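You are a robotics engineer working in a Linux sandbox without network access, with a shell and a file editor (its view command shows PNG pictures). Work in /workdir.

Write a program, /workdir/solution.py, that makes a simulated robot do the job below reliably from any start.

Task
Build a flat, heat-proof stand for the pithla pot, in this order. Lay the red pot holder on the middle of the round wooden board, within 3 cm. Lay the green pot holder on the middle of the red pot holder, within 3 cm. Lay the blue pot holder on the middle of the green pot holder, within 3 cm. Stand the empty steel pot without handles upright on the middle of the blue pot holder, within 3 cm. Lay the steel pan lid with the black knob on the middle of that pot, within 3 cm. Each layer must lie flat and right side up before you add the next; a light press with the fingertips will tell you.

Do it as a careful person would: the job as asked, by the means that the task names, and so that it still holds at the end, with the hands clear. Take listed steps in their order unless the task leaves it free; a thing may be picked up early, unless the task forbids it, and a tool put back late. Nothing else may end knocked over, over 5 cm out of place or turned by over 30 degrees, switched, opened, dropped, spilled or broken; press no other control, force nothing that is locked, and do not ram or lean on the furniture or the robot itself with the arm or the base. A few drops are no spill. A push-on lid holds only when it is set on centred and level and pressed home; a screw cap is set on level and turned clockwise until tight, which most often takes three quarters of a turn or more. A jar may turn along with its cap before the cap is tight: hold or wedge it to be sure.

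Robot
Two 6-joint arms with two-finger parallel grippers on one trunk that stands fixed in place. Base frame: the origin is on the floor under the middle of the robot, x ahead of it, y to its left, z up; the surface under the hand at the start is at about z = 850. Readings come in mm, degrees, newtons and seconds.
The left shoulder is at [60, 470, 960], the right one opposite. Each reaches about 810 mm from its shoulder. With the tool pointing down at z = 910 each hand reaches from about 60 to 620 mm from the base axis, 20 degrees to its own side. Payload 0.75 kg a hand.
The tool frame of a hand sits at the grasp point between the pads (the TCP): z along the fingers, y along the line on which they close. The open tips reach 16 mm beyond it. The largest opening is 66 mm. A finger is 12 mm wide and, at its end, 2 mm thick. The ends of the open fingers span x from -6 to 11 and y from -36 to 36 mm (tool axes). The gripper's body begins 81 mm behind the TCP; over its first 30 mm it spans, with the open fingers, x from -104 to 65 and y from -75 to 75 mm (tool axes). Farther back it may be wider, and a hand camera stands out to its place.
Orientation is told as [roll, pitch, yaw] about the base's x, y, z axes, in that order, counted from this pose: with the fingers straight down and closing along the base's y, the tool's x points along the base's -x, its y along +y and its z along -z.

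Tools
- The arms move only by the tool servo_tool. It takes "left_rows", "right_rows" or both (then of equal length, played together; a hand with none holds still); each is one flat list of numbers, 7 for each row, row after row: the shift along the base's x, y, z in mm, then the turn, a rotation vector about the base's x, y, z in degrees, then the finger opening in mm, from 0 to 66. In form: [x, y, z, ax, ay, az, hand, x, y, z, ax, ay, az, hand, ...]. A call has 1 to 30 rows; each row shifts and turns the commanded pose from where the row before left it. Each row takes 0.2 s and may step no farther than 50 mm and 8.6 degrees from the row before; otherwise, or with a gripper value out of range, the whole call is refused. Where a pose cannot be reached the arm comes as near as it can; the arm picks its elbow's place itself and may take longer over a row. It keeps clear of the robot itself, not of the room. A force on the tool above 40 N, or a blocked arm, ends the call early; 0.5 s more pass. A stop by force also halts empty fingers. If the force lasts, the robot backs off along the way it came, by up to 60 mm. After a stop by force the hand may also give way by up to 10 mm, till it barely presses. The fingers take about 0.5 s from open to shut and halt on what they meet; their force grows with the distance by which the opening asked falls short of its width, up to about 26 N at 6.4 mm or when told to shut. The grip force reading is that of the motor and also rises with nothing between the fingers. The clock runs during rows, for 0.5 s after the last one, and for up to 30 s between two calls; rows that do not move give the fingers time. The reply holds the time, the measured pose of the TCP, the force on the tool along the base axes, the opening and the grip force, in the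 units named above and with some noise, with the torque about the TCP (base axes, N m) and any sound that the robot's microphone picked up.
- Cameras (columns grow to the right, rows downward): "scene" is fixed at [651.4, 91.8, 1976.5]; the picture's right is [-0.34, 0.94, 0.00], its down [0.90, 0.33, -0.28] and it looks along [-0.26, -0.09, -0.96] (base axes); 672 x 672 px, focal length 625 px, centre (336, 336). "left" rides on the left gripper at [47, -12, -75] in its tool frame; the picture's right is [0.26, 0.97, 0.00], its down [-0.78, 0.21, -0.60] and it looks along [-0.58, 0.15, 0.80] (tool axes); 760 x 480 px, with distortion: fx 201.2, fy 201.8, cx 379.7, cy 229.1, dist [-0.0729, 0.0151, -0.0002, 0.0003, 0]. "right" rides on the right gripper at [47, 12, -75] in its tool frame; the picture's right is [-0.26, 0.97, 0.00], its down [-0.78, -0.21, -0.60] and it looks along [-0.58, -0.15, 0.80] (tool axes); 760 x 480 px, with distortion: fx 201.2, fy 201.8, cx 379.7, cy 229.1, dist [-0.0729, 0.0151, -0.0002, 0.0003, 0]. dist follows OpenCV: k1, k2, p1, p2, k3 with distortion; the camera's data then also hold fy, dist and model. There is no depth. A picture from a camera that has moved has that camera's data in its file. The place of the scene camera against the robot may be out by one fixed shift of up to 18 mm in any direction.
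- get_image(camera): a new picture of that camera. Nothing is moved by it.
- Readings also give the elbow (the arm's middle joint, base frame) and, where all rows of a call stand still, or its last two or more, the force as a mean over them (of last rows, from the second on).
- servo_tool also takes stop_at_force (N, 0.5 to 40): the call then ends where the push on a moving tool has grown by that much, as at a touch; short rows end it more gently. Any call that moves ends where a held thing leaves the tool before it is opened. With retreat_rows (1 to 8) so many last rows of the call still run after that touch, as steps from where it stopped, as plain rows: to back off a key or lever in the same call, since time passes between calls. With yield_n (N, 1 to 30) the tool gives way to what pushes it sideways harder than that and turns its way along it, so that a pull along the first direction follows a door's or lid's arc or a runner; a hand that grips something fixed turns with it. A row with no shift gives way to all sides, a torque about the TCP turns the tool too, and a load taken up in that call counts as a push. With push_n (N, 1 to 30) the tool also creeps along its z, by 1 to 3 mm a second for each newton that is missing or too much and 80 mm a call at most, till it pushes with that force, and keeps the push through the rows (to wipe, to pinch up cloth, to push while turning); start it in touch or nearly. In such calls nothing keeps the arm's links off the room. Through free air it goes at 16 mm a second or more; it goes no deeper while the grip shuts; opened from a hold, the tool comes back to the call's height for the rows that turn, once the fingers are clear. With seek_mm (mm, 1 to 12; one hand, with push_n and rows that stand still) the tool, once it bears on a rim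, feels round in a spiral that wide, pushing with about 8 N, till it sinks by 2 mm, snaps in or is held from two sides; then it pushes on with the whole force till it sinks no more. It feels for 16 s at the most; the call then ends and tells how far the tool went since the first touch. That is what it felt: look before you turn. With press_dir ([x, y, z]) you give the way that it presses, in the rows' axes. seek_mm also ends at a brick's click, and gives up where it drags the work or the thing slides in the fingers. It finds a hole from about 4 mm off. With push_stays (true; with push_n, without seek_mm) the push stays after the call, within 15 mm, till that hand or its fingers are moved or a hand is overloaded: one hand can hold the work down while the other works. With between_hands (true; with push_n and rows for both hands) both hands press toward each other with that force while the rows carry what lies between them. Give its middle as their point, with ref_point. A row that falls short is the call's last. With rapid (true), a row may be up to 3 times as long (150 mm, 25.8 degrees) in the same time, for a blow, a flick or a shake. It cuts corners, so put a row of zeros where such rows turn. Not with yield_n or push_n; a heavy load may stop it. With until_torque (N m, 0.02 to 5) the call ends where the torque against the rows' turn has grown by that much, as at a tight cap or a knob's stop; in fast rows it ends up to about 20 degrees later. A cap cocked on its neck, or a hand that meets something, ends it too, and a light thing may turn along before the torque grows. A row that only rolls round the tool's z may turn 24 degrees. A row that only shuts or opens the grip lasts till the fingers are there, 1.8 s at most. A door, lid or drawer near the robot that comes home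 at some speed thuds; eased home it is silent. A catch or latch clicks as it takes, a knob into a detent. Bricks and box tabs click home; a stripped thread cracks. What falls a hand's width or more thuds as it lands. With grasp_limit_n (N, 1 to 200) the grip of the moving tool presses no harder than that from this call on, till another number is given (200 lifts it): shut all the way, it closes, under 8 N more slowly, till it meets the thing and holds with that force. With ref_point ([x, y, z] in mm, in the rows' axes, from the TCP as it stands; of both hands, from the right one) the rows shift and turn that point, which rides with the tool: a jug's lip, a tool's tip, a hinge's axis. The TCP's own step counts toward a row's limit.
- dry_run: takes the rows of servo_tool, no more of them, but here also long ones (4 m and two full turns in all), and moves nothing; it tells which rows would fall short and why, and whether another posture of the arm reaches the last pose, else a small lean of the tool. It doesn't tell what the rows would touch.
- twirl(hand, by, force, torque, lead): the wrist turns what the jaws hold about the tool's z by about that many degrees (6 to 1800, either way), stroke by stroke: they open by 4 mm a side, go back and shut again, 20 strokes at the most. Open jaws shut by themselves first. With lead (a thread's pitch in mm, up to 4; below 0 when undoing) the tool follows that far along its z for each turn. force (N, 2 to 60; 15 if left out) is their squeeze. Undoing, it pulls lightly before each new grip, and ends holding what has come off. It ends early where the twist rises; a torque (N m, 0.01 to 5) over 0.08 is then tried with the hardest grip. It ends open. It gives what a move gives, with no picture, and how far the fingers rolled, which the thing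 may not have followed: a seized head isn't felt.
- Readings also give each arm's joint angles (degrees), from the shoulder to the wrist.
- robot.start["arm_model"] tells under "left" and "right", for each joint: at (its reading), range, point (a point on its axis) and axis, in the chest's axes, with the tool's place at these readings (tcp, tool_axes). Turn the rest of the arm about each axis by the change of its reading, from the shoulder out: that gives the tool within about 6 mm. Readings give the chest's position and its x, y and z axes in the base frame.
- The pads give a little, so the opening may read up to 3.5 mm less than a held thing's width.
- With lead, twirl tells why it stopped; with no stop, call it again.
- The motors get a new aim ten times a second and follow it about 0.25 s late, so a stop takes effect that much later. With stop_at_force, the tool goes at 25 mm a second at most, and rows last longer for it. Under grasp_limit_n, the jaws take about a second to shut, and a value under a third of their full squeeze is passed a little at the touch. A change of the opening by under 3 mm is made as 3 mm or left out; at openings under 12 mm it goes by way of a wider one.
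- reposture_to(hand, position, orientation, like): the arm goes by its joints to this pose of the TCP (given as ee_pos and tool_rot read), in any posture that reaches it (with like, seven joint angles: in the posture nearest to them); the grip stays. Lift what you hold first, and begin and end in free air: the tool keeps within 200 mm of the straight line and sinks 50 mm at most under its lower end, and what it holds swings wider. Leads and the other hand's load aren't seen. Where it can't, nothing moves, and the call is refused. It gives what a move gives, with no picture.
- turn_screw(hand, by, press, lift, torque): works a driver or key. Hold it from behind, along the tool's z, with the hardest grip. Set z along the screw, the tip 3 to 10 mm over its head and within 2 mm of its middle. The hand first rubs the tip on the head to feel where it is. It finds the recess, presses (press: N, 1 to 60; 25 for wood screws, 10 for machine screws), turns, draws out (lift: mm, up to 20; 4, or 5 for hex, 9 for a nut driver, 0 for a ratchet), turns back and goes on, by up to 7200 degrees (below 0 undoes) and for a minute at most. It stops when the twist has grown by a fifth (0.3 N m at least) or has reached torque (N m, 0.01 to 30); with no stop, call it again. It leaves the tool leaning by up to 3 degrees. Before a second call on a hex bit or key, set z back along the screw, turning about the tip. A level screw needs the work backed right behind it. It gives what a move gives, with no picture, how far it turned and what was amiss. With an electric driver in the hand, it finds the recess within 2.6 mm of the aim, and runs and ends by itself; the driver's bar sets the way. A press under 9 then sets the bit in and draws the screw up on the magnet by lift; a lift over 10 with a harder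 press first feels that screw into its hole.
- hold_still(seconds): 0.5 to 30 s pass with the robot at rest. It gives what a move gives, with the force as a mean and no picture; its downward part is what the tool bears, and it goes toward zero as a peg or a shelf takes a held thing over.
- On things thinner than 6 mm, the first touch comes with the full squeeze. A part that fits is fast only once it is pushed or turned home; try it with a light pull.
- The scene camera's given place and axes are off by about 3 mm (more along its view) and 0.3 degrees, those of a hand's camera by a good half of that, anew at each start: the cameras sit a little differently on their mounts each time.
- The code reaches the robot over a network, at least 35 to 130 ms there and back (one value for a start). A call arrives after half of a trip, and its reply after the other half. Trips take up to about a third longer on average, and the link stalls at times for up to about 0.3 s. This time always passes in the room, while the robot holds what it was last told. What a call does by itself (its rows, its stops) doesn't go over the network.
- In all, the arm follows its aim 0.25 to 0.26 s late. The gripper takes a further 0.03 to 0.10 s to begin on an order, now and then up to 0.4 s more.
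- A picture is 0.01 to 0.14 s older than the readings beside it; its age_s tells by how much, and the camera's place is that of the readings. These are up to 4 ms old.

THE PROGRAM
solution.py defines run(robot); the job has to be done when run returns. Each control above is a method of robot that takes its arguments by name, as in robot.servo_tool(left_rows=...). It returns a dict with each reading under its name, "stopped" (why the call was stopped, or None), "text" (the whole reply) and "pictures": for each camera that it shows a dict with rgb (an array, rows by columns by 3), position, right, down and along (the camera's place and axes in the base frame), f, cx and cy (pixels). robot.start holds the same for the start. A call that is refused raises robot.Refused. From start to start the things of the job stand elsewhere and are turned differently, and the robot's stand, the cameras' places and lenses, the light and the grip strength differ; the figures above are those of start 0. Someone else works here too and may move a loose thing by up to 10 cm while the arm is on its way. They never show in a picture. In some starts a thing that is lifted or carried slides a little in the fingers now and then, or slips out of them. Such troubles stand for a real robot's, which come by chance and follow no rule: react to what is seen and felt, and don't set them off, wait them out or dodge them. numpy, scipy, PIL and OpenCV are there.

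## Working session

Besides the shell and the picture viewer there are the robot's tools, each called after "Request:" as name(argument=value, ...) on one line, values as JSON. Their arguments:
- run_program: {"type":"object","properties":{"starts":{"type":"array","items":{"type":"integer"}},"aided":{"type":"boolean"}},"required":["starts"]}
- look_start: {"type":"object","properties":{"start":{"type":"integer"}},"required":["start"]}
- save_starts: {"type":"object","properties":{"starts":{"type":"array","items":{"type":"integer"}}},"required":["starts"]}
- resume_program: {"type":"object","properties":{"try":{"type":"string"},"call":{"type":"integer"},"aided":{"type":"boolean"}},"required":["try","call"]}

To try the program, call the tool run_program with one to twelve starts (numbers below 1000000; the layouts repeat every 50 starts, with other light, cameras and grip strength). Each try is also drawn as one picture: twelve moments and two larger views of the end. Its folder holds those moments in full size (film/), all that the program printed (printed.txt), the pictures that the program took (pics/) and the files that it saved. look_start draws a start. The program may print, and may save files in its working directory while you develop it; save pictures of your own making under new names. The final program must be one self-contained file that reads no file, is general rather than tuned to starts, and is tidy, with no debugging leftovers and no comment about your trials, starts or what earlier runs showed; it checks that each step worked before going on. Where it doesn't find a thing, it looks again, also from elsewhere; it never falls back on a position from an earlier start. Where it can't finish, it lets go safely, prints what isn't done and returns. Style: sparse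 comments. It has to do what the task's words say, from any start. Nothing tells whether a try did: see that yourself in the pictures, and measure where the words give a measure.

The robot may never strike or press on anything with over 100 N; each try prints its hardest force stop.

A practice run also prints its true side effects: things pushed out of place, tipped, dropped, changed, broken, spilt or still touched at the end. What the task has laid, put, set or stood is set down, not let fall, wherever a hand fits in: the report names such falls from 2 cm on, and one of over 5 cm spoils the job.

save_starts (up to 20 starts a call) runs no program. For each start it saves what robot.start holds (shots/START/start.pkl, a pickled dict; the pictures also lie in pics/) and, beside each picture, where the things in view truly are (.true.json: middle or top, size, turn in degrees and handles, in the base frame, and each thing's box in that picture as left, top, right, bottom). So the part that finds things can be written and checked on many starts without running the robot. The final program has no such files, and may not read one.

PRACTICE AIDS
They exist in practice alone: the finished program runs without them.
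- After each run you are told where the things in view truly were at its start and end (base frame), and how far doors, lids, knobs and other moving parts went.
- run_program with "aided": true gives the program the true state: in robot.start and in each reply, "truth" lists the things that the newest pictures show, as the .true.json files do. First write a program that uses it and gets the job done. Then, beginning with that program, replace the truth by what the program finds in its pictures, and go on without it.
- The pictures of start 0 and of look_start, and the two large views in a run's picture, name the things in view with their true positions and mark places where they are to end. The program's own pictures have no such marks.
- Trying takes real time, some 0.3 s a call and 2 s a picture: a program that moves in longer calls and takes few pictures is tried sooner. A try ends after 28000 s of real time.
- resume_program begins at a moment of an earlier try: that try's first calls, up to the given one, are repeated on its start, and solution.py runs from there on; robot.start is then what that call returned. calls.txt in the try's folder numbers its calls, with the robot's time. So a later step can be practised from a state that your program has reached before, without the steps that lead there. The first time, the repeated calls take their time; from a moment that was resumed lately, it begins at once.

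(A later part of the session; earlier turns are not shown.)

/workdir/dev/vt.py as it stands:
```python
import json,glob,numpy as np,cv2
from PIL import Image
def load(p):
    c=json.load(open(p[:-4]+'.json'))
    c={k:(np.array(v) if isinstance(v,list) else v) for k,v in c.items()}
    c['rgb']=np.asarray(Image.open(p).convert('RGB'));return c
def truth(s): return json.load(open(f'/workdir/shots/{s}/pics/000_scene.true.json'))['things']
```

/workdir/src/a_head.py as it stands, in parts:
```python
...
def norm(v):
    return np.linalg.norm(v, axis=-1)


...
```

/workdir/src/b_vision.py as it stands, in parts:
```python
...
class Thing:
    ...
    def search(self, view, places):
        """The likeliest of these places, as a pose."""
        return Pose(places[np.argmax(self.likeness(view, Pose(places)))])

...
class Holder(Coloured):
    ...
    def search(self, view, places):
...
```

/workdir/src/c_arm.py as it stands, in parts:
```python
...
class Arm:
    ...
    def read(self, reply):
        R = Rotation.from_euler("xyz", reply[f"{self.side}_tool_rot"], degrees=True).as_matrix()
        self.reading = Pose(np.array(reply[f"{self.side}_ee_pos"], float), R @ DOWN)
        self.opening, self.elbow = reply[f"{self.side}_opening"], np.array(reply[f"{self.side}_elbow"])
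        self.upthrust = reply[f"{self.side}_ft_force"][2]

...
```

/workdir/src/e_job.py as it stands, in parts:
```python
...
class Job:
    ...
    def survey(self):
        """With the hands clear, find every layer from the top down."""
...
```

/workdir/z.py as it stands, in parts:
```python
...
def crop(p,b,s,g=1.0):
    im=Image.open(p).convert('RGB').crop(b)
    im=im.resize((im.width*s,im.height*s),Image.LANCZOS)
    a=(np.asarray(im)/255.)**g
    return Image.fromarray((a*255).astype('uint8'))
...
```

```bash
cd /workdir && grep -n "=> survey\|TROUBLE lay\|^LAY\|=> press" runs/023_start58/log.txt | cut -c1-230 | tail -52
```

```text
261:  => survey rou[423.2 114.7 861. ]0 red[428.6 118.1 878. ]-165 gre[429.6 152.2 888.5]136 blu[ 370.7 -432.9  856. ]93 ste[ 652.2 -175.   938. ]-0 pan[647.  337.4 851. ]0 off [  6.4   0.  588.  381.8 512.5]
282:  => press green felt 908.2 top 893
286:  => survey rou[423.2 114.7 861. ]0 red[428.6 118.1 878. ]-165 gre[428.7 152.6 888.5]136 blu[ 370.7 -432.9  856. ]93 ste[ 652.2 -175.   938. ]-1 pan[647.  337.5 851. ]0 off [  6.4   0.  588.3 381.8 512.5]
287:LAY blue pot holder
354:  => survey rou[423.2 114.7 861. ]0 red[428.6 118.1 878. ]-165 gre[428.9 152.6 888.5]136 blu[ 376.1 -143.3  856. ]120 ste[ 652.2 -175.   938. ]1 pan[647.1 337.4 851. ]0 off [  6.4   0.  300.5 284.7 512.5]
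355:LAY blue pot holder
420:  => survey rou[423.2 114.7 861. ]0 red[428.6 118.1 878. ]-165 gre[428.9 152.6 888.5]136 blu[428.  149.3 899. ]102 ste[ 652.2 -175.   938. ]1 pan[647.1 337.5 851. ]-0 off [  6.4   0.    4.8 404.7 512.5]
442:  => press blue  felt 917.9 top 904
446:  => survey rou[423.2 114.7 861. ]0 red[428.6 118.1 878. ]-165 gre[428.9 152.6 888.5]136 blu[427.3 149.9 899. ]102 ste[ 652.2 -175.1  938. ]1 pan[647.1 337.4 851. ]0 off [  6.4   0.    4.2 405.6 512.5]
447:LAY steel pot
531:  => survey rou[423.2 114.7 861. ]0 red[428.6 118.1 878. ]-165 gre[428.9 152.6 888.5]136 blu[427.4 149.9 899. ]102 ste[ 357.7 -119.   938. ]-1 pan[647.1 337.4 851. ]-0 off [  6.4   0.    4.3 287.9 540.5]
532:LAY steel pot
607:  => survey rou[423.2 114.7 861. ]0 red[428.6 118.1 878. ]-165 gre[428.9 152.6 888.5]136 blu[427.4 149.9 899. ]102 ste[422.2 158.1 991.5]0 pan[647.1 337.4 851. ]-0 off [  6.4   0.    4.3   9.7 287.7]
626:  => press steel felt 1004.9 top 992
630:  => survey rou[423.2 114.7 861. ]0 red[428.6 118.1 878. ]-165 gre[428.9 152.6 888.5]136 blu[427.4 149.9 899. ]102 ste[425.9 155.8 991.5]0 pan[647.1 337.4 851. ]-0 off [  6.4  45.2   4.3   6.1 286.2]
631:LAY steel pot
708:  => survey rou[423.2 114.7 861. ]0 red[428.6 118.1 878. ]-165 gre[428.9 152.6 888.5]136 blu[429.9 148.1 899. ]102 ste[395.8 400.9 938. ]1 pan[647.1 337.4 851. ]-0 off [  6.4  45.2   6.9 255.1 259.2]
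709:LAY blue pot holder
775:  => survey rou[423.2 114.7 861. ]0 red[428.6 118.1 878. ]-165 gre[427.2 142.7 888.5]136 blu[ 371.3 -130.4  856. ]104 ste[395.9 400.9 938. ]0 pan[647.1 337.4 851. ]0 off [  6.4  35.4 278.8 531.9 259.1]
776:LAY green pot holder
836:  => survey rou[423.2 114.7 861. ]0 red[428.6 118.1 878. ]-165 gre[427.1 111.3 888.5]135 blu[ 371.3 -130.4  856. ]104 ste[395.9 401.  938. ]-2 pan[647.  337.4 851. ]0 off [  6.4   7.  248.  532.  259.1]
856:  => press green felt 907.8 top 893
860:  => survey rou[423.2 114.7 861. ]0 red[428.6 118.1 878. ]-165 gre[426.6 111.4 888.5]136 blu[ 371.3 -130.5  856. ]104 ste[395.8 400.9 938. ]-1 pan[647.1 337.4 851. ]-0 off [  6.4   7.  248.1 531.9 259.1]
861:LAY blue pot holder
929:  => survey rou[423.2 114.7 861. ]0 red[428.6 118.1 878. ]-165 gre[458.6 123.4 888.5]136 blu[446.6 118.9 899. ]115 ste[395.9 400.9 938. ]1 pan[647.  337.5 851. ]-0 off [  6.4  36.5  12.8 286.5 259. ]
930:LAY blue pot holder
994:  => survey rou[423.2 114.7 861. ]0 red[420.6  94.1 878. ]-165 gre[452.7 120.6 888.5]148 blu[ 373.3 -121.1  856. ]107 ste[395.8 400.9 938. ]1 pan[647.1 337.4 851. ]0 off [ 27.1  48.6 254.4 522.5 259.2]
995:LAY green pot holder
1074:  => survey rou[423.2 114.7 861. ]0 red[410.6 111.4 878. ]-170 gre[644.2   3.  856. ]138 blu[ 373.4 -121.   856. ]108 ste[395.9 400.9 938. ]-0 pan[647.  337.4 851. ]0 off [ 24.3 257.6 297.9 522.4 259.1]
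1075:LAY red pot holder
1140:  => survey rou[423.2 114.7 861. ]0 red[428.9 117.7 878. ]-165 gre[644.3   3.  856. ]138 blu[ 373.3 -121.1  856. ]108 ste[395.9 400.9 938. ]-1 pan[647.1 337.4 851. ]-0 off [  6.4 244.  298.  522.5 259.2]
1158:  => press red p felt 897.4 top 882
1162:  => survey rou[423.2 114.7 861. ]0 red[427.2 119.4 878. ]-164 gre[644.2   2.9 856. ]138 blu[ 373.4 -121.1  856. ]108 ste[395.9 400.9 938. ]-1 pan[647.1 337.5 851. ]-0 off [  7.  246.3 297.9 522.5 259.2]
1163:LAY green pot holder
1196:TROUBLE lay the fingers did not get to the green pot holder
1203:  => survey rou[399.2 118.7 861. ]0 red[419.6 132.7 878. ]-169 gre[644.2   3.  856. ]138 blu[ 373.4 -121.1  856. ]107 ste[395.8 400.9 938. ]1 pan[647.1 337.4 851. ]0 off [ 24.7 259.4 297.9 522.4 259.2]
1204:LAY green pot holder
1267:  => survey rou[399.2 118.7 861. ]0 red[419.6 132.7 878. ]-169 gre[420.9 126.6 888.5]136 blu[ 373.3 -121.1  856. ]108 ste[395.8 400.9 938. ]1 pan[647.  337.4 851. ]0 off [ 24.7   6.3 252.2 522.5 259.1]
1286:  => press green felt 907.8 top 893
1290:  => survey rou[399.2 118.7 861. ]0 red[419.6 132.7 878. ]-169 gre[419.9 127.2 888.5]136 blu[ 373.4 -121.1  856. ]107 ste[395.8 400.9 938. ]1 pan[647.1 337.5 851. ]-0 off [ 24.7   5.6 252.7 522.5 259.1]
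1291:LAY blue pot holder
1365:  => survey rou[399.2 118.7 861. ]0 red[419.6 132.7 878. ]-169 gre[419.9 127.2 888.5]136 blu[425.  129.5 899. ]105 ste[395.9 400.9 938. ]0 pan[647.1 337.5 851. ]-0 off [ 24.7   5.6  11.6 273.  259.1]
1384:  => press blue  felt 918.0 top 904
1388:  => survey rou[399.2 118.7 861. ]0 red[419.6 132.7 878. ]-169 gre[419.9 127.2 888.5]136 blu[423.9 131.  899. ]104 ste[395.8 400.9 938. ]1 pan[647.1 337.4 851. ]0 off [ 24.7   5.6  11.5 271.4 259.2]
1389:LAY steel pot
1465:  => survey rou[399.2 118.7 861. ]0 red[419.6 132.7 878. ]-169 gre[419.9 127.2 888.5]136 blu[423.9 131.  899. ]104 ste[418.7 134.  991.5]0 pan[647.  337.5 851. ]0 off [ 24.7   5.6  11.5   8.2 305.8]
1483:  => press steel felt 1005.3 top 992
1487:  => survey rou[399.2 118.7 861. ]0 red[419.6 132.7 878. ]-169 gre[419.9 127.2 888.5]136 blu[423.9 131.  899. ]104 ste[422.4 132.6 991.5]2 pan[647.1 337.4 851. ]0 off [ 24.7   5.6  11.5   9.4 304. ]
1488:LAY pan lid
1556:  => survey rou[399.2 118.7 861. ]0 red[419.6 132.7 878. ]-169 gre[419.9 127.2 888.5]136 blu[423.9 131.  899. ]104 ste[422.4 132.6 991.5]2 pan[419.8 129.7 992.5]-1 off [24.7  5.6 11.5  9.4  3.9]
1574:  => press pan l felt 1045.2 top 1030
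1578:  => survey rou[399.2 118.7 861. ]0 red[419.6 132.7 878. ]-169 gre[419.9 127.2 888.5]136 blu[423.9 131.  899. ]104 ste[422.4 132.6 991.5]2 pan[419.9 129.3 992.5]11 off [24.7  5.6 11.5  9.4  4.2]
```

```bash
cd /workdir && grep -n "=> survey\|TROUBLE lay\|^LAY\|=> press" runs/023_start59/log.txt | cut -c1-230 | tail -34
```

```text
579:  => survey rou[408.  114.6 861. ]0 red[415.3 106.4 878. ]90 gre[414.2 148.5 888.5]119 blu[413.4 144.2 899. ]88 ste[317.7 -79.8 938. ]3 pan[632.2 337.  851. ]-1 off [ 11.    0.    5.8 254.1 522.1]
580:LAY steel pot
661:  => survey rou[408.  114.6 861. ]0 red[415.3 106.4 878. ]90 gre[414.2 148.5 888.5]119 blu[413.4 144.2 899. ]88 ste[413.  148.  991.5]-9 pan[632.2 337.  851. ]1 off [ 11.    0.    5.8   7.5 289.5]
682:  => press steel felt 1005.3 top 991
686:  => survey rou[408.  114.6 861. ]0 red[415.3 106.4 878. ]90 gre[414.2 148.5 888.5]119 blu[413.4 144.2 899. ]88 ste[416.7 145.1 991.5]3 pan[632.2 337.1 851. ]-0 off [ 11.   42.2   5.8  10.8 288.7]
687:LAY steel pot
769:  => survey rou[408.  114.6 861. ]0 red[415.3 106.4 878. ]90 gre[414.2 148.5 888.5]119 blu[419.1 137.9 899. ]87 ste[334.3 369.1 938. ]1 pan[632.2 337.1 851. ]-2 off [ 11.   42.2  14.4 246.3 299.6]
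770:LAY blue pot holder
802:TROUBLE lay the left arm was stopped: stopped in row 2 (left hand): the held thing left the tool; the commanded pose is now the measured one
810:  => survey rou[408.  114.6 861. ]0 red[415.3 106.4 878. ]90 gre[414.2 148.5 888.5]119 blu[414.2 134.6 899. ]87 ste[334.3 369.2 938. ]-3 pan[632.2 337.  851. ]1 off [ 11.   42.2  13.9 247.8 299.7]
811:LAY blue pot holder
876:  => survey rou[408.  114.6 861. ]0 red[415.3 106.4 878. ]90 gre[411.7 134.3 888.5]124 blu[ 340.  -119.9  856. ]89 ste[334.4 369.1 938. ]17 pan[632.2 337.1 851. ]-0 off [ 11.   28.2 264.1 489.  299.5]
877:LAY green pot holder
939:  => survey rou[408.  114.6 861. ]0 red[415.3 106.4 878. ]90 gre[418.5 104.9 888.5]124 blu[ 340.  -119.8  856. ]89 ste[334.4 369.1 938. ]3 pan[632.3 337.1 851. ]-1 off [ 11.    4.7 238.  489.  299.6]
958:  => press green felt 911.9 top 893
962:  => survey rou[408.  114.6 861. ]0 red[415.3 106.4 878. ]90 gre[418.1 105.3 888.5]124 blu[ 340.  -119.9  856. ]89 ste[334.3 369.1 938. ]8 pan[632.2 337.1 851. ]-1 off [ 11.    4.7 238.3 489.  299.6]
963:LAY blue pot holder
1046:  => survey rou[408.  114.6 861. ]0 red[415.3 106.4 878. ]90 gre[406.  128.7 888.5]139 blu[402.3 124.8 899. ]93 ste[334.3 369.2 938. ]0 pan[632.3 337.2 851. ]-3 off [ 11.   25.8   5.4 253.7 299.7]
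1047:LAY blue pot holder
1108:  => survey rou[408.  114.6 861. ]0 red[415.3 106.4 878. ]90 gre[404.1 119.7 888.5]145 blu[ 341.6 -120.9  856. ]105 ste[334.3 369.2 938. ]2 pan[632.3 337.1 851. ]2 off [ 11.   22.2 248.6 490.1 299.7]
1127:  => press green felt 911.5 top 893
1131:  => survey rou[408.  114.6 861. ]0 red[415.3 106.4 878. ]90 gre[403.5 120.1 888.5]145 blu[ 341.6 -120.9  856. ]105 ste[334.4 369.1 938. ]8 pan[632.3 337.2 851. ]-1 off [ 11.   22.9 248.8 490.1 299.6]
1132:LAY blue pot holder
1204:  => survey rou[408.  114.6 861. ]0 red[415.3 106.4 878. ]90 gre[403.5 120.1 888.5]145 blu[403.1 120.7 899. ]105 ste[334.3 369.2 938. ]1 pan[632.1 337.2 851. ]-2 off [ 11.   22.9   7.7 257.8 299.5]
1224:  => press blue  felt 921.3 top 904
1228:  => survey rou[408.  114.6 861. ]0 red[415.3 106.4 878. ]90 gre[403.5 120.1 888.5]145 blu[402.6 121.3 899. ]105 ste[334.4 369.1 938. ]5 pan[632.2 337.1 851. ]-0 off [ 11.   22.9   7.8 257.  299.6]
1229:LAY steel pot
1313:  => survey rou[408.  114.6 861. ]0 red[415.3 106.4 878. ]90 gre[403.5 120.1 888.5]145 blu[402.6 121.3 899. ]105 ste[402.1 128.9 991.5]17 pan[632.3 337.1 851. ]-1 off [ 11.   22.9   7.8   7.6 310.4]
1330:  => press steel felt 1007.7 top 992
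1334:  => survey rou[408.  114.6 861. ]0 red[415.3 106.4 878. ]90 gre[403.5 120.1 888.5]145 blu[402.6 121.3 899. ]105 ste[402.9 128.  991.5]18 pan[632.3 337.1 851. ]-1 off [ 11.   22.9   7.8   6.7 310.4]
1335:LAY pan lid
1394:  => survey rou[408.  114.6 861. ]0 red[415.3 106.4 878. ]90 gre[403.5 120.1 888.5]145 blu[402.6 121.3 899. ]105 ste[402.9 128.  991.5]18 pan[403.2 130.6 992.5]-8 off [11.  22.9  7.8  6.7  2.6]
1414:  => press pan l felt 1049.3 top 1030
1418:  => survey rou[408.  114.6 861. ]0 red[415.3 106.4 878. ]90 gre[403.5 120.1 888.5]145 blu[402.6 121.3 899. ]105 ste[402.9 128.  991.5]18 pan[403.2 130.3 992.5]-2 off [11.  22.9  7.8  6.7  2.4]
```

```bash
cd /workdir && sed -n 861,929p runs/023_start58/log.txt | cut -c1-190
```

```text
LAY blue pot holder
CHOOSE blue pot holder
  => choose blue  left cost 8 lean 15 camx 1.0 stack [424.  109.9 899. ]
TAKE blue pot holder
  [575] l p [347.3 -26.3 948.8] lead [ 4.6 -2.5  1.5] [-0.5 -1.6  0.7] op 44.2 f [-12.6  18.   -3.4] [541.9  64.8  22.7] 
SIGHT blue pot holder
  [576] PIC 118 left truth [365.0, -110.0, 856.0] yaw 14.0 tilt 0 z [850.0, 862.0]
  => sight bias [  2.4 -16.4   5.6] twist [-2.4 -3.3  0.8]
  [577] l p [343.9  -5.6 913.9] lead [ 0.7  2.5 -6.2] [ 0.7 -1.1  0.3] op 44.2 f [ 2.6 -2.1  4.9] [532.8  65.3  19. ] 
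  [578] l p [341.    0.5 905.4] lead [-0.2  1.5 -5.5] [ 0.4 -1.1  0.1] op 44.2 f [ 3.5 -3.9  4.6] [529.4  65.4  18.9] 
SIGHT blue pot holder
  [579] PIC 119 left truth [365.0, -110.0, 856.0] yaw 14.0 tilt 0 z [850.0, 862.0]
  => sight bias [  1.1 -18.7   5.7] twist [-2.3 -3.1  1. ]
  [580] l p [340.9  -2.5 886.6] lead [ 1.5  0.4 -6.3] [-0.  -1.4  0.1] op 44.2 f [ 1.4 -3.9  5.6] [527.4  63.1  19.5] 
SIGHT blue pot holder
  [581] PIC 120 left truth [365.0, -110.0, 856.0] yaw 14.0 tilt 0 z [850.0, 862.0]
  => sight bias [  1.2 -18.9   6.2] twist [-2.2 -3.   1.3]
  [582] l p [343.4  -7.7 869.6] lead [ 2.2 -1.2 -5.8] [ 0.2 -1.4  0.3] op 44.2 f [-0.1 -1.   5.5] [526.3  60.1  20.2] 
  [583] l p [343.2  -7.3 867.2] lead [ 2.7 -2.4 -6.4] [ 0.  -1.4  0.3] op 44.2 f [-6.1  8.2  5.2] [526.1  60.   20.1] 
  [584] l p [343.   -8.8 864.8] lead [ 3.3 -2.  -7. ] [ 0.2 -1.4  0.5] op 44.2 f [-8.1 12.7  4.8] [526.1  59.5  20.3] 
  [585] l p [343.3  -9.7 863.9] lead [ 3.5 -1.3 -9.1] [ 0.2 -1.3  0.5] op 44.2 f [-13.4  18.4   7. ] [526.8  59.5  20.3] 
  [586] l p [343.5  -9.7 863.9] lead [  3.3  -1.3 -12.1] [ 0.3 -1.3  0.6] op 44.6 f [-10.4  16.8  11.5] [526.6  59.4  20.5] 
  [587] l p [343.1  -8.7 864. ] lead [ 3.7 -2.3 -1.7] [-0.1 -1.5  0.6] op 44.2 f [-10.9  15.9   0.6] [527.   59.9  20.4] 
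  [588] l p [344.7 -10.9 864. ] lead [ 3.1 -4.  -2. ] [-0.3 -1.6  0.6] op 44.2 f [-11.9  18.1  -0.3] [530.4  60.7  20.4] 
  [589] l p [345.5 -11.3 864. ] lead [ 2.3 -3.6 -2. ] [-0.3 -1.6  0.4] op 17.2 f [-10.9  16.9   0.2] [531.4  61.   20.2] 
  [590] l p [343.4  -7.8 874.5] lead [ 4.4 -7.1 22.5] [-2.2 -2.8  0.2] op 17.2 f [-2.1  2.1 -8.4] [537.2  65.5  19.7] 
  [591] l p [346.7 -13.3 897.4] lead [ 3.2 -5.1 24.1] [-2.5 -2.9  0.1] op 17.2 f [-1.4  1.9 -9. ] [542.   66.9  19.7] 
MEASURE_HOLD
  [592] PIC 121 left truth [367.0, -112.0, 889.0] yaw 15.0 tilt 0 z [883.0, 896.0]
  => measure_hold hold [-96.2  -0.4  39.8] lean [ 0.3  0.1 -0. ] pose [ 372.6 -132.3  888.9] op 17.2
  [593] PIC 122 scene truth [367.0, -112.0, 889.0] yaw 15.0 tilt 0 z [883.0, 896.0]
CARRY
  [594] l p [387.4 168.  973.1] lead [1.6 1.9 8. ] [-1.1 -2.6  0.3] op 17.2 f [ 13.3 -11.2   0.8] [460.8  66.4  40.3] 
MEASURE_HOLD
  [595] PIC 123 left truth [411.0, 70.0, 967.0] yaw 16.0 tilt 1 z [959.0, 976.0]
  => measure_hold hold [-96.2  -0.4  39.8] lean [-1.5 -0.3  0. ] pose [414.   48.7 967.8] op 17.2
  [596] l p [396.9 230.4 962.2] lead [1.6 0.2 4.6] [-0.7 -2.5  0.5] op 17.2 f [ 13.5 -10.3   1.5] [434.   65.   48.7] 
MEASURE_HOLD
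  [597] PIC 124 left truth [422.0, 134.0, 953.0] yaw 16.0 tilt 0 z [947.0, 960.0]
  => measure_hold hold [-96.2  -0.4  39.8] lean [-0.3 -0.2  0. ] pose [423.5 111.4 954.8] op 17.2
ALIGN
  [598] l p [398.3 230.9 949.7] lead [  0.3  -2.  -10.1] [ 0.5 -1.   0.2] op 17.2 f [3.4 0.2 5.9] [423.7  60.7  48.9] 
  [599] l p [396.2 229.6 933.8] lead [ 1.1 -2.8 -8.9] [ 0.4 -1.4  0.1] op 17.2 f [1.1 1.3 4.4] [423.6  60.7  48.9] 
  [600] PIC 125 scene truth [422.0, 133.0, 923.0] yaw 16.0 tilt 1 z [916.0, 931.0]
  [601] l p [391.6 221.6 932.3] lead [ 0.7 -2.8 -6.2] [ 0.3 -1.5  0.1] op 17.2 f [ 5.9 -2.5  3.9] [422.7  60.   47.4] 
  [602] PIC 126 scene truth [417.0, 125.0, 922.0] yaw 16.0 tilt 1 z [915.0, 929.0]
  => align bias [  6.5 -11.7   6.2]
SET_DOWN
  [603] l p [392.5 220.6 928.7] lead [-0.1 -1.9 -9.9] [ 0.4 -1.2  0. ] op 17.2 f [ 2.8 -0.9  5.3] [420.9  58.8  47.4] 
  [604] l p [391.9 220.6 925.5] lead [ 0.1 -1.5 -9. ] [ 0.3 -1.2  0. ] op 17.2 f [ 2.2 -1.2  5.7] [419.4  58.3  47.4] 
  [605] l p [391.1 220.7 923.2] lead [ 0.8 -1.1 -9. ] [ 0.3 -1.2  0. ] op 17.2 f [ 2.9 -0.6  5.8] [417.9  57.8  47.4] 
  [606] l p [391.1 220.9 920.7] lead [ 1.1 -0.9 -8.8] [ 0.3 -1.2  0. ] op 17.2 f [ 3.  -1.1  6.1] [416.8  57.4  47.5] 
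  [607] l p [391.3 220.6 918.1] lead [ 1.2 -0.4 -8.5] [ 0.3 -1.1  0.1] op 17.2 f [ 1.3 -1.6  6.8] [416.   56.9  47.6] 
  [608] l p [391.7 220.6 915.8] lead [ 1.   0.1 -8.4] [ 0.3 -1.2  0.2] op 17.2 f [ 1.6 -2.6  5.8] [415.7  56.6  47.9] 
  [609] l p [392.2 220.7 913.3] lead [ 0.5  0.4 -8.2] [ 0.3 -1.2  0.2] op 17.2 f [ 1.6 -2.5  6.1] [415.1  56.2  48.1] 
  [610] l p [390.2 222.  909.7] lead [ 2.3 -0.5 -6.9] [ 0.2 -1.2  0.1] op 17.2 f [ 3.2 -2.6  5.5] [411.8  55.5  48. ] 
  [611] l p [390.6 221.6 909.6] lead [ 2.6 -0.4 -9.1] [ 0.4 -1.1  0.4] op 17.2 f [-1.   0.2  7.9] [411.7  55.3  48.4] 
  [612] l p [391.2 221.3 908.7] lead [  2.   -0.1 -10.5] [ 0.5 -1.   0.4] op 17.2 f [ 0.8 -0.4  9.7] [411.5  55.   48.5] 
  [613] l p [392.  220.5 907. ] lead [  1.2   0.7 -11.1] [ 0.5 -0.9  0.4] op 17.2 f [0.4 0.2 9.8] [411.5  54.6  48.5] 
  [614] l p [392.5 220.5 904.9] lead [  0.6   1.2 -11.3] [ 0.7 -0.8  0.3] op 17.2 f [ 0.5 -0.6 11.1] [410.6  54.   48.7] 
  [615] l p [392.7 220.6 903.2] lead [ -0.    1.6 -11.8] [ 0.8 -0.7  0.2] op 17.2 f [ 4.7 -3.2 13.3] [409.6  53.5  48.7] 
  [616] l p [392.9 220.6 902.7] lead [ -0.7   2.  -13.6] [ 0.9 -0.6  0.1] op 17.2 f [ 4.6 -3.2 15.5] [409.1  53.3  48.6] 
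LET_GO
  [617] l p [391.8 220.6 901.1] lead [  0.4   2.  -12. ] [ 0.8 -0.7  0.2] op 43.9 f [ 0.8 -0.2 11.6] [408.2  53.1  48.7] 
  [618] l p [381.3 238.  959.6] lead [5.1 0.3 9. ] [-0.9 -3.   0.6] op 44.2 f [-0.8 -0.2 -8.2] [425.4  66.7  49.2] 
SURVEY
  [619] l p [ 115.4  261.4 1063.2] lead [-1.9  0.3  0.6] [-0.9 -1.9  0.1] op 44.2 f [ 1.9 -0.5 -8.9] [380.6  95.2   0.7] 
  [620] PIC 127 scene truth [437.0, 134.0, 899.0] yaw 26.0 tilt 2 z [889.0, 908.0]
  => survey rou[423.2 114.7 861. ]0 red[428.6 118.1 878. ]-165 gre[458.6 123.4 888.5]136 blu[446.6 118.9 899. ]115 ste[395.9 400.9 938. ]1 pan[647.  337.5 851. ]-0 off [  6.4  36.5  12.8 286
```

```bash
cd /workdir && sed -n 1000,1046p runs/023_start59/log.txt | cut -c1-190
```

```text
  [666] l p [354.6  -3.3 869.2] lead [ -3.7   0.1 -13.2] [-0.3 -0.5  0.9] op 43.9 f [-10.2  18.2  10.7] [ 517.2   55.4 -140.5] 
  [667] l p [355.2  -3.6 868.8] lead [ -4.4  -3.6 -12.8] [-0.9 -0.7  0.8] op 44.9 f [-13.8  26.1  12.3] [ 520.    56.5 -140.8] 
  [668] l p [355.1  -3.6 868.8] lead [ -4.3  -3.6 -10.8] [-1.  -0.8  0.9] op 44.9 f [-12.3  23.7  10.4] [ 520.4   56.7 -140.8] 
  [669] l p [355.   -3.6 868.8] lead [ -4.1   0.4 -10.8] [-1.  -0.8  0.8] op 44.6 f [ 6.8 -6.  16.4] [ 520.3   56.7 -140.9] 
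  [670] l p [347.6  -5.2 868.4] lead [  3.3   2.  -10.4] [-0.9 -1.6  1. ] op 17.2 f [-3.2  2.6 16. ] [ 518.7   56.7 -140.9] 
  [671] l p [349.4  -1.2 877.7] lead [ 1.5 -2.  15.3] [-2.5 -2.5  0.5] op 17.2 f [-5.8  7.8 -6. ] [ 524.4   60.6 -142. ] 
  [672] l p [350.2  -3.2 893.8] lead [-1.1 -4.  24.9] [-3.7 -2.9  0.1] op 17.2 f [  0.1   2.1 -10. ] [ 528.3   62.4 -142.3] 
MEASURE_HOLD
  [673] PIC 129 left truth [353.0, -100.0, 880.0] yaw 1.0 tilt 1 z [871.0, 888.0]
  => measure_hold hold [103.9  -3.8  35.1] lean [ 1.1  1.1 -0. ] pose [ 343.2 -118.7  878.9] op 17.2
  [674] PIC 130 scene truth [353.0, -100.0, 880.0] yaw 1.0 tilt 1 z [871.0, 888.0]
CARRY
  [675] l p [392.9 162.2 979. ] lead [-1.6  2.7  9.8] [-2.1 -2.6  0.5] op 17.2 f [ 14.9 -12.2   0.9] [ 462.5   65.3 -121.6] 
MEASURE_HOLD
  [676] PIC 131 left truth [393.0, 65.0, 969.0] yaw 0.0 tilt 2 z [960.0, 979.0]
  => measure_hold hold [103.8  -4.1  35.5] lean [-1.1 -0.1  0. ] pose [384.4  46.2 969. ] op 17.2
  [677] l p [412.7 241.7 968.3] lead [-3.6  3.6  7.3] [-1.6 -2.6  0.1] op 17.2 f [14.7 -7.7 -0.9] [ 437.9   65.3 -110.8] 
MEASURE_HOLD
  [678] PIC 132 left truth [413.0, 144.0, 957.0] yaw 0.0 tilt 0 z [950.0, 964.0]
  => measure_hold hold [103.2  -4.1  35.2] lean [-0.5  0.1  0. ] pose [405.  126.6 956.4] op 17.2
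ALIGN
  [679] l p [409.6 244.6 948.8] lead [-2.7  1.  -1.7] [-1.3 -1.6  0. ] op 17.2 f [ 6.4 -2.8  3.5] [ 423.2   60.7 -109.2] 
  [680] l p [409.4 243.3 943. ] lead [-1.5 -0.4 -4.9] [-0.9 -1.2  0.4] op 17.2 f [-1.3  1.7  3.7] [ 422.8   60.3 -108.6] 
  [681] PIC 133 scene truth [408.0, 145.0, 932.0] yaw -1.0 tilt 1 z [924.0, 939.0]
  => align bias [-13.6  -3.9  -4.3]
SET_DOWN
  [682] l p [411.2 239.9 929.2] lead [ 0.5 -0.8 -4.3] [-1.  -1.5  0.4] op 17.2 f [-6.7  4.9  1.9] [ 422.7   59.1 -109. ] 
  [683] l p [411.8 239.1 925.6] lead [ 0.9 -0.2 -3. ] [-1.1 -1.7  0.3] op 17.2 f [-9.4  4.6  1.7] [ 422.9   58.8 -109.1] 
  [684] l p [412.7 238.8 924. ] lead [ 0.7  0.3 -3.7] [-1.1 -1.6  0.2] op 17.2 f [-6.9  3.1  1.6] [ 422.8   58.4 -109.1] 
  [685] l p [413.8 238.6 922.4] lead [-0.1  0.9 -4.4] [-1.1 -1.4  0.4] op 17.2 f [-3.1  0.   3. ] [ 422.8   58.1 -108.8] 
  [686] l p [414.8 238.1 922.3] lead [-1.4  1.8 -6.6] [-1.  -1.1  0.5] op 17.2 f [ 1.7 -2.6  6.2] [ 422.8   57.8 -108.7] 
  [687] l p [415.4 238.1 919.8] lead [-2.   1.8 -6.3] [-0.9 -1.   0.2] op 17.2 f [ 2.6 -1.   5.4] [ 421.8   57.2 -108.7] 
  [688] l p [413.9 239.1 917. ] lead [-1.6  1.5 -5.8] [-1.  -1.2  0.3] op 17.2 f [ 2.5 -1.8  5.2] [ 419.9   56.9 -108.5] 
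  [689] l p [413.7 238.9 915.3] lead [-1.7  1.9 -6.4] [-1.  -1.1  0.4] op 17.2 f [ 2.3 -3.1  5.8] [ 419.    56.5 -108.4] 
  [690] l p [414.  239.3 913.4] lead [-2.3  1.8 -6.8] [-0.9 -1.   0.3] op 17.2 f [ 1.8 -2.4  5.7] [ 417.9   56.  -108.1] 
  [691] l p [413.6 239.3 911.6] lead [-2.2  1.9 -7.3] [-0.9 -1.   0.4] op 17.2 f [ 3.3 -1.4  8.5] [ 417.    55.7 -107.9] 
  [692] l p [413.9 239.4 911. ] lead [-2.7  1.9 -8.9] [-0.8 -0.8  0.4] op 17.5 f [ 3.9 -1.5  9.7] [ 416.3   55.3 -107.8] 
  [693] l p [414.2 239.6 910. ] lead [ -3.    1.7 -10.2] [-0.7 -0.6  0.4] op 17.5 f [ 2.6 -1.1 10.9] [ 415.4   54.9 -107.5] 
  [694] l p [414.6 239.7 908.5] lead [ -3.9   1.6 -11. ] [-0.6 -0.4  0.3] op 17.5 f [ 2.8 -0.2 11.2] [ 414.3   54.3 -107.5] 
  [695] l p [414.6 239.8 907.6] lead [ -4.6   1.4 -12.4] [-0.5 -0.3  0.2] op 17.5 f [ 3.3  1.  11.7] [ 413.4   54.  -107.4] 
LET_GO
  [696] l p [414.6 239.8 907.7] lead [ -4.6   1.4 -12.5] [-0.5 -0.3  0.2] op 44.2 f [ 1.9 -1.   0.3] [ 413.5   54.  -107.4] 
  [697] l p [414.1 256.  963.6] lead [-0.2  1.8 11.8] [-1.6 -3.1  0.3] op 44.2 f [-1.4 -1.  -9.2] [ 440.3   68.1 -109.2] 
SURVEY
  [698] l p [ 136.9  252.2 1073.6] lead [-3.3  1.7  0.7] [-1.3  0.3 -0.5] op 44.2 f [ 1.2 -1.  -8.6] [387.9  92.3   3.3] 
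  [699] PIC 134 scene truth [412.0, 140.0, 899.0] yaw 2.0 tilt 2 z [889.0, 909.0]
  => survey rou[408.  114.6 861. ]0 red[415.3 106.4 878. ]90 gre[406.  128.7 888.5]139 blu[402.3 124.8 899. ]93 ste[334.3 369.2 938. ]0 pan[632.3 337.2 851. ]-3 off [ 11.   25.8   5.4 253.7 
```

```bash
cd /workdir && sed -n 963,1000p runs/023_start59/log.txt | cut -c1-190; ls runs/023_start59/pics | sed -n 120,140p | tr '\n' ' '
```

```text
LAY blue pot holder
CHOOSE blue pot holder
  => choose blue  left cost 7 lean 15 camx -1.0 stack [414.9 104.3 899. ]
TAKE blue pot holder
  [639] l p [350.2 -22.9 952.5] lead [-0.3 -0.7  1.8] [-1.9 -1.4  0.6] op 43.9 f [-8.5 11.9 -1.8] [ 538.3   64.1 -137.1] 
SIGHT blue pot holder
  [640] PIC 126 left truth [351.0, -101.0, 856.0] yaw -1.0 tilt 0 z [850.0, 862.0]
  => sight bias [-10.9  -5.4  -6.2] twist [-0.5  2.  -0.3]
  [641] l p [355.1   6.1 910.1] lead [-2.8  0.6  8.4] [-2.2 -2.   0.5] op 43.9 f [ 10.9 -13.5   1.5] [ 522.1   61.6 -140.3] 
  [642] l p [352.3   8.6 907.2] lead [-2.5 -0.5 17.9] [-2.9 -2.7  0.5] op 43.9 f [ 13.5 -17.9  -1.6] [ 519.    61.2 -140.3] 
  [643] l p [351.9   7.3 916. ] lead [-1.7 -0.4 18.5] [-2.9 -2.7  0.5] op 43.9 f [  9.6 -12.2  -1.9] [ 518.9   61.1 -140.5] 
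SIGHT blue pot holder
  [644] PIC 127 left truth [351.0, -101.0, 856.0] yaw -1.0 tilt 0 z [850.0, 862.0]
  => sight bias [-10.6  -6.4  -5.1] twist [-0.3  1.9 -0. ]
  [645] l p [353.4   2.4 913.3] lead [-2.8  0.2  0.5] [-1.5 -1.5  0. ] op 43.9 f [ 6.5 -7.6  4.9] [ 516.6   58.5 -140.5] 
  [646] l p [351.5   3.  899.6] lead [-2.1  0.2 -3.9] [-1.1 -1.   0.3] op 43.9 f [-3.5  4.7  2.6] [ 516.3   58.4 -139.6] 
SIGHT blue pot holder
  [647] PIC 128 left truth [351.0, -101.0, 856.0] yaw -1.0 tilt 0 z [850.0, 862.0]
  => sight bias [-10.9  -6.4  -4.3] twist [-0.2  1.9 -0.1]
  [648] l p [350.   -2.5 883.3] lead [ 0.4 -0.6 -7.8] [-0.8 -0.9  0.7] op 43.6 f [-11.4  13.4   5.7] [ 517.2   57.1 -139.5] 
  [649] l p [351.   -5.6 881.2] lead [ 1.9  1.8 -5.7] [-0.8 -1.1  0.8] op 43.6 f [-12.7  16.3   2.5] [ 520.8   57.7 -140. ] 
  [650] l p [352.   -5.7 880.9] lead [ 2.3  4.3 -5.4] [-0.9 -1.2  1.1] op 43.6 f [-4.6  2.7  4.9] [ 521.5   57.8 -139.9] 
  [651] l p [352.4  -5.5 880.4] lead [ 2.4  6.6 -4.9] [-0.9 -1.   1.4] op 43.6 f [  7.7 -15.7  10.3] [ 521.2   57.6 -139.8] 
  [652] l p [352.5  -5.3 880.6] lead [ 2.3  8.6 -5.1] [-0.3 -0.8  1.6] op 43.9 f [  9.5 -20.    8.9] [ 518.8   56.6 -139.5] 
  [653] l p [352.9  -3.2 880.5] lead [ 1.9  8.6 -5. ] [-0.1 -0.6  1.6] op 43.9 f [  4.5 -11.3   5.1] [ 518.5   56.9 -139.9] 
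  [654] l p [353.1  -2.9 880.4] lead [ 1.5  8.3 -7.9] [-0.2 -0.5  1.6] op 43.9 f [  9.3 -18.6  11.3] [ 518.4   56.9 -140. ] 
  [655] l p [353.4  -3.  880.2] lead [  1.2   8.4 -10.7] [-0.1 -0.5  1.4] op 43.6 f [  7.  -16.   12.7] [ 518.3   56.7 -140.1] 
  [656] l p [354.1  -3.2 880.1] lead [  0.5   8.6 -13.6] [-0.  -0.4  1.3] op 43.6 f [  5.6 -12.7  13. ] [ 518.3   56.6 -140.1] 
  [657] l p [354.3  -3.6 879.2] lead [  0.3   9.  -15.7] [ 0.2 -0.3  1.4] op 43.6 f [  5.8 -13.4  14.4] [ 517.8   56.2 -139.9] 
  [658] l p [354.7  -4.1 878.8] lead [ -0.1   9.5 -18.3] [ 0.5 -0.2  1.3] op 43.6 f [  3.5 -10.2  15.5] [ 517.3   55.7 -139.8] 
  [659] l p [354.8  -4.3 876.9] lead [ -0.2   9.7 -19.4] [0.7 0.1 1.5] op 43.9 f [  3.6 -11.3  16.4] [ 516.    55.  -139.5] 
  [660] l p [354.7  -2.3 872.9] lead [ -1.3   8.2 -18.4] [0.5 0.  1.5] op 43.9 f [ 3.9 -8.6 11.9] [ 514.3   54.5 -139.3] 
  [661] l p [355.   -1.9 870. ] lead [ -2.7   7.4 -18.5] [0.5 0.  1.2] op 43.6 f [ 2.8 -7.  14.6] [ 513.5   54.  -139.5] 
  [662] l p [355.   -2.9 869.4] lead [ -4.    7.7 -20.9] [0.6 0.1 1.2] op 43.6 f [  7.6 -10.8  18.9] [ 513.7   53.8 -139.6] 
  [663] l p [355.1  -2.9 869.4] lead [ -4.1   7.7 -23.9] [0.7 0.1 1.2] op 43.6 f [ 4.4 -8.  21.6] [ 513.4   53.7 -139.5] 
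  [664] l p [354.9  -2.7 869.5] lead [ -3.9   7.5 -13.5] [0.6 0.1 1.2] op 43.9 f [ 0.9 -4.4  8.4] [ 513.5   53.8 -139.6] 
  [665] l p [354.5  -2.8 869.5] lead [ -3.6   3.6 -13.5] [ 0.2 -0.1  1.1] op 44.6 f [-8.4 10.9  6.2] [ 514.8   54.4 -140. ] 
  [666] l p [354.6  -3.3 869.2] lead [ -3.7   0.1 -13.2] [-0.3 -0.5  0.9] op 43.9 f [-10.2  18.2  10.7] [ 517.2   55.4 -140.5] 
327_scene.png 345_scene.json 345_scene.png 347_left.json 347_left.png 369_scene.json 369_scene.png 371_right.json 371_right.png 373_right.json 373_right.png 375_right.json 375_right.png 380_right.json 380_right.png 381_scene.json 381_scene.png 383_right.json 383_right.png 385_right.json 385_right.png 
```

```bash
cd /workdir && ls runs/023_start59/pics | grep -E "^6(3[89]|4[0-9]|7[0-9]).*png" | tr '\n' ' '; python3 - <<'EOF'
from PIL import Image
import glob
d='/workdir/runs/023_start59/pics/'
f=lambda n:sorted(glob.glob(d+f'{n}_*.png'))[0]
a=Image.open(f(647)).convert('RGB'); b=Image.open(f(638)).convert('RGB').crop((230,180,480,430)).resize((500,500),Image.LANCZOS); c=Image.open(f(674)).convert('RGB').crop((230,180,480,430)).resize((500,500),Image.LANCZOS)
W=Image.new('RGB',(1000,980)); W.paste(a,(0,0)); W.paste(b,(0,480)); W.paste(c,(500,480)); W.save('/tmp/v.png')
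EOF
```

```text
638_left.png 641_scene.png 672_scene.png 674_left.png 678_left.png Traceback (most recent call last):
  File "<stdin>", line 5, in <module>
  File "<stdin>", line 4, in <lambda>
IndexError: list index out of range
```

View /tmp/v.png

```text
The path /tmp/v.png does not exist. Please provide a valid path.
```

```bash
cd /workdir && ls runs/023_start59/pics/*.png | wc -l; python3 - <<'EOF'
from PIL import Image
import glob
d='/workdir/runs/023_start59/pics/'
fs=sorted(glob.glob(d+'*.png'),key=lambda f:int(f.split('/')[-1].split('_')[0]))
print([f.split('/')[-1] for f in fs[124:138]])
EOF
```

```text
185
['641_scene.png', '655_scene.png', '657_left.png', '672_scene.png', '674_left.png', '678_left.png', '681_left.png', '707_left.png', '708_scene.png', '710_left.png', '712_left.png', '715_scene.png', '733_scene.png', '735_left.png']
```

```bash
cd /workdir && python3 - <<'EOF'
from PIL import Image
d='/workdir/runs/023_start59/pics/'
a=Image.open(d+'681_left.png').convert('RGB'); b=Image.open(d+'672_scene.png').convert('RGB').crop((200,200,450,450)).resize((500,500),Image.LANCZOS); c=Image.open(d+'708_scene.png').convert('RGB').crop((200,200,450,450)).resize((500,500),Image.LANCZOS)
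W=Image.new('RGB',(1000,980)); W.paste(a,(0,0)); W.paste(b,(0,480)); W.paste(c,(500,480)); W.save('/tmp/v.png')
EOF
```

```text
(no output)
```

View /tmp/v.png

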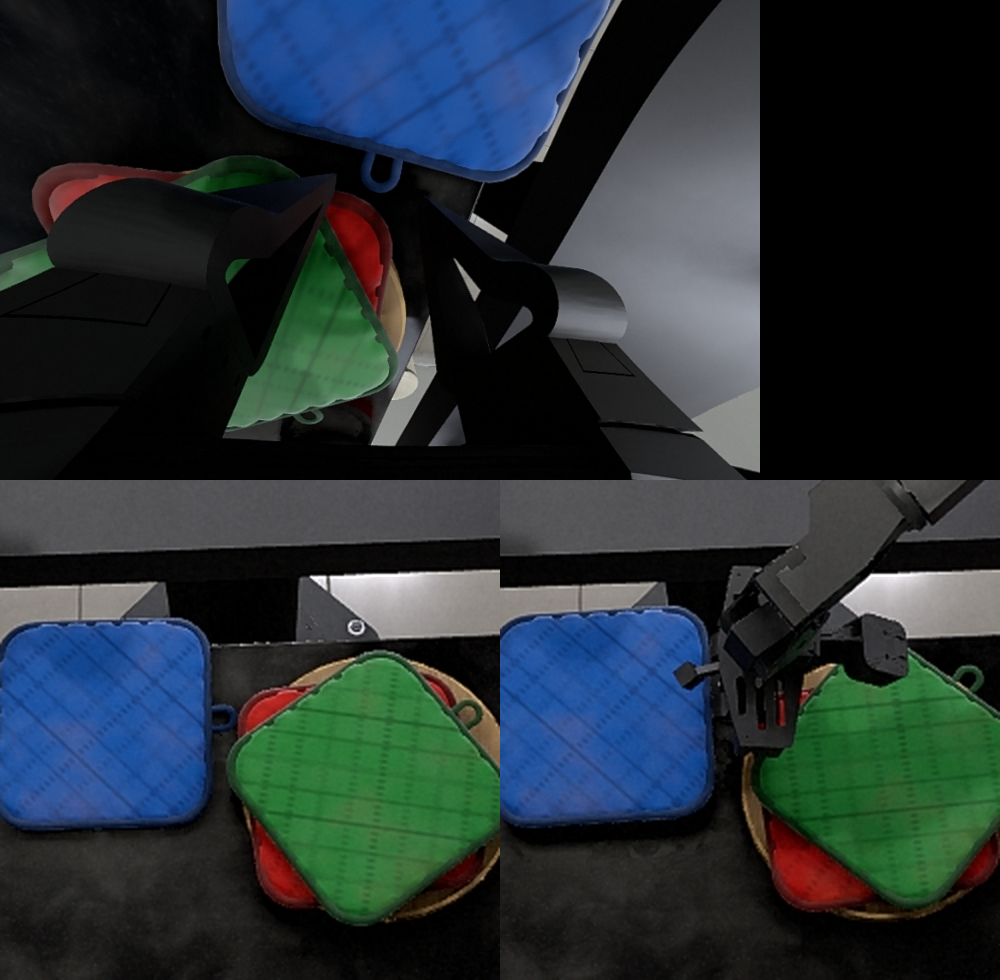

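```bash
cd /workdir && cat dev/tp.py; cat > dev/st12.py <<'EOF'
"""Swing of a holder between its last hover picture and the next survey."""
import re,glob,sys,numpy as np
rows=[]
for f in sorted(sum([glob.glob(f'/workdir/runs/{p}*/log.txt') for p in sys.argv[1:]],[])):
    t=open(f).read()
    for seg in re.split(r'\n(?=LAY )',t)[1:]:
        if 'holder' not in seg.split('\n')[0] or 'SET_DOWN' not in seg or 'ALIGN' not in seg: continue
        ch=re.search(r'=> choose (.*)',seg)
        pre,post=seg.split('SET_DOWN',1)
        T=lambda s:[(np.array(a.split(','),float),float(b)) for a,b in re.findall(r'truth \[(.*?)\] yaw (\S+)',s)]
        P=lambda s:[(np.array(a.split(),float),np.array(b.split(),float),np.array(c.split(),float)) for a,b,c in re.findall(r' [lr] p \[(.*?)\] lead \[(.*?)\].*? f \[(.*?)\]',s)]
        if 'LET_GO' not in post or not T(post): continue
        down,after=post.split('LET_GO',1)
        a,b=T(pre)[-1],T(after)[0]; p0=P(pre)[-1][0]; D=P(down); p1=D[-1][0]
        d=(b[0]-a[0])[:2]-(p1-p0)[:2]
        drop=(a[0][2]+(p1-p0)[2])-b[0][2]
        rows.append((np.linalg.norm(d),(b[1]-a[1]+45)%90-45,drop,D[-1][2][2],max(x[2][2] for x in D),f.split('/')[-2],ch[1]))
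rows.sort(key=lambda r:-r[0])
print(len(rows))
for r in rows[:22]: print('swing %.0f yaw %.0f drop %.1f f %.0f fmax %.0f %s %s'%r)
for k in ('stack','relay'):
    A=np.array([r[:5] for r in rows if k in r[6]]); print(k,len(A),np.percentile(np.abs(A[:,0]),[50,90,99]).round(1),'drop',np.percentile(A[:,2],[1,10,50,90,99]).round(1))
EOF
python3 dev/st12.py 017 020 023
```

```text
from vt import *
import time,pickle,sys
exec(''.join(open(f).read() for f in sorted(glob.glob('/workdir/src/*.py'))))
np.set_printoptions(precision=0,suppress=True,linewidth=170)
Pose.yaw = property(lambda s: float(heading(s.R[:, 0])))
class Fake: pass
def tpose(th,t):
    c=np.array(t['centre']);c[2]=t['foot_top_z'][0]+th.rise
    if isinstance(th,Holder):
        R=yawed(t['yaw']+90);return Pose(c-9.75*R[:,0],R)
    return Pose(c)
def setup(s):
    r=Fake();r.start=pickle.load(open(f'/workdir/shots/{s}/start.pkl','rb'))
    J=Job(r);T=truth(s);T=[T[1],T[0]]+T[2:6]
    for th,t in zip(J.layers,T): th.pose=tpose(th,t)
    v=View(r.start['pictures']['scene'])
    for a in J.arms: a.hide_in(v)
    J.clutter=find_clutter(v,J.layers);J.counter=find_counter(J.layers)
    return J,v
if __name__=='__main__':
  for s in map(int,sys.argv[1:]):
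    J,v=setup(s);out=f'{s}: ';t0=time.time()
    for base,th in zip(J.layers,J.layers[1:]):
        out+=f'| {th.name[:3]} '
        for k in range(4):
            try: J.built=J.layers.index(th);m=J.choose(th)
            except Stuck as e: out+='STUCK';break
            g=th.pose@m.grip
            w=route(m.arm,g.shifted(35*Z),m.goal.shifted(35*Z)@m.grip,padded(J.heights(th)),m.grip.inverse(),th.underside)[1]
            hi=max((p@m.grip.inverse()).p[2] for p in w)-th.rise-850
            out+=f'{m.arm.side[0]}{m.cost:.0f} L{np.degrees(np.arccos(min(1,-g.R[2,2]))):.0f} h{hi:.0f} s{m.arm.posture(g)[0]:.0f},{m.arm.posture(m.goal@m.grip)[0]:.0f} '+('' if m.onto_stack else f'>{m.goal.p[:2]} ')
            th.pose=m.goal
            if m.onto_stack:break
    print(out,f'{time.time()-t0:.0f}s',flush=True)
123
swing 21 yaw 10 drop -6.6 f 16 fmax 16 023_start58 blue  left cost 8 lean 15 camx 1.0 stack [424.  109.9 899. ]
swing 15 yaw 17 drop 15.7 f -5 fmax 12 020_start50 green right cost 8 lean 0 camx 1.0 stack [378.3  76.6 888.5]
swing 15 yaw 3 drop 14.4 f 3 fmax 20 020_start53 green left cost 3 lean 0 camx -1.0 stack [372.2 210.1 888.5]
swing 14 yaw -39 drop 9.6 f 6 fmax 18 017_start34 green left cost 7 lean 15 camx -1.0 stack [365.5 110.  888.5]
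swing 13 yaw 29 drop 15.1 f 3 fmax 17 017_start21 green right cost 5 lean 0 camx 1.0 stack [363.8  77.8 888.5]
swing 13 yaw 30 drop 14.6 f -2 fmax 15 017_start26 green right cost 7 lean 0 camx 1.0 stack [359.3  78.5 888.5]
swing 13 yaw 31 drop 13.3 f 4 fmax 5 020_start63 blue  right cost 10 lean 15 camx 1.0 stack [367.6 132.7 899. ]
swing 10 yaw -32 drop 8.7 f -7 fmax 10 020_start56 blue  right cost 11 lean 15 camx -1.0 stack [367.7 136.3 899. ]
swing 10 yaw 0 drop -6.0 f 12 fmax 12 020_start55 blue  left cost 8 lean 15 camx 1.0 stack [382.1 122.7 899. ]
swing 10 yaw 43 drop 6.8 f 6 fmax 6 020_start54 blue  right cost 9 lean 15 camx 1.0 stack [367.  132.8 899. ]
swing 10 yaw 1 drop -0.2 f 2 fmax 14 023_start61 green right cost 23 lean 30 camx -0.9 relay [320. -80. 856.]
swing 9 yaw 0 drop 12.1 f -7 fmax 8 020_start60 green right cost 4 lean 0 camx -1.0 stack [368.7  35.5 888.5]
swing 7 yaw -5 drop -3.2 f 7 fmax 16 017_start30 green left cost 7 lean 15 camx 1.0 stack [370.1 165.4 888.5]
swing 7 yaw 0 drop -3.1 f 2 fmax 20 023_start58 blue  left cost 8 lean 15 camx 1.0 stack [417.3 125.7 899. ]
swing 7 yaw 2 drop -5.1 f 1 fmax 17 017_start29 blue  left cost 3 lean 0 camx 1.0 stack [364.  170.1 899. ]
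swing 7 yaw -2 drop -0.5 f 4 fmax 14 020_start57 green left cost 7 lean 15 camx -1.0 stack [372.4 116.4 888.5]
swing 7 yaw -4 drop -1.0 f 1 fmax 16 020_start55 green left cost 8 lean 15 camx 1.0 stack [380.6 115.3 888.5]
swing 5 yaw 25 drop 8.2 f 11 fmax 11 020_start64 blue  left cost 9 lean 15 camx 1.0 stack [404.6 126.  899. ]
swing 5 yaw 3 drop -3.5 f 4 fmax 18 020_start62 green left cost 7 lean 15 camx -1.0 stack [357.4 122.1 888.5]
swing 5 yaw 4 drop -6.0 f 11 fmax 11 020_start62 blue  left cost 7 lean 15 camx 1.0 stack [356.9 124.8 899. ]
swing 5 yaw -2 drop 1.1 f -1 fmax 16 017_start28 blue  right cost 10 lean 0 camx -1.0 stack [417.   45.7 899. ]
swing 5 yaw -4 drop -2.2 f 2 fmax 19 017_start39 blue  left cost 3 lean 0 camx 1.0 stack [370.1 164.7 899. ]
stack 91 [ 2.3  9.9 15.8] drop [-16.3  -4.6   0.4  13.3  18.3]
relay 32 [1.1 2.2 7.6] drop [-7.5 -1.   3.2 14.2 32.1]
```

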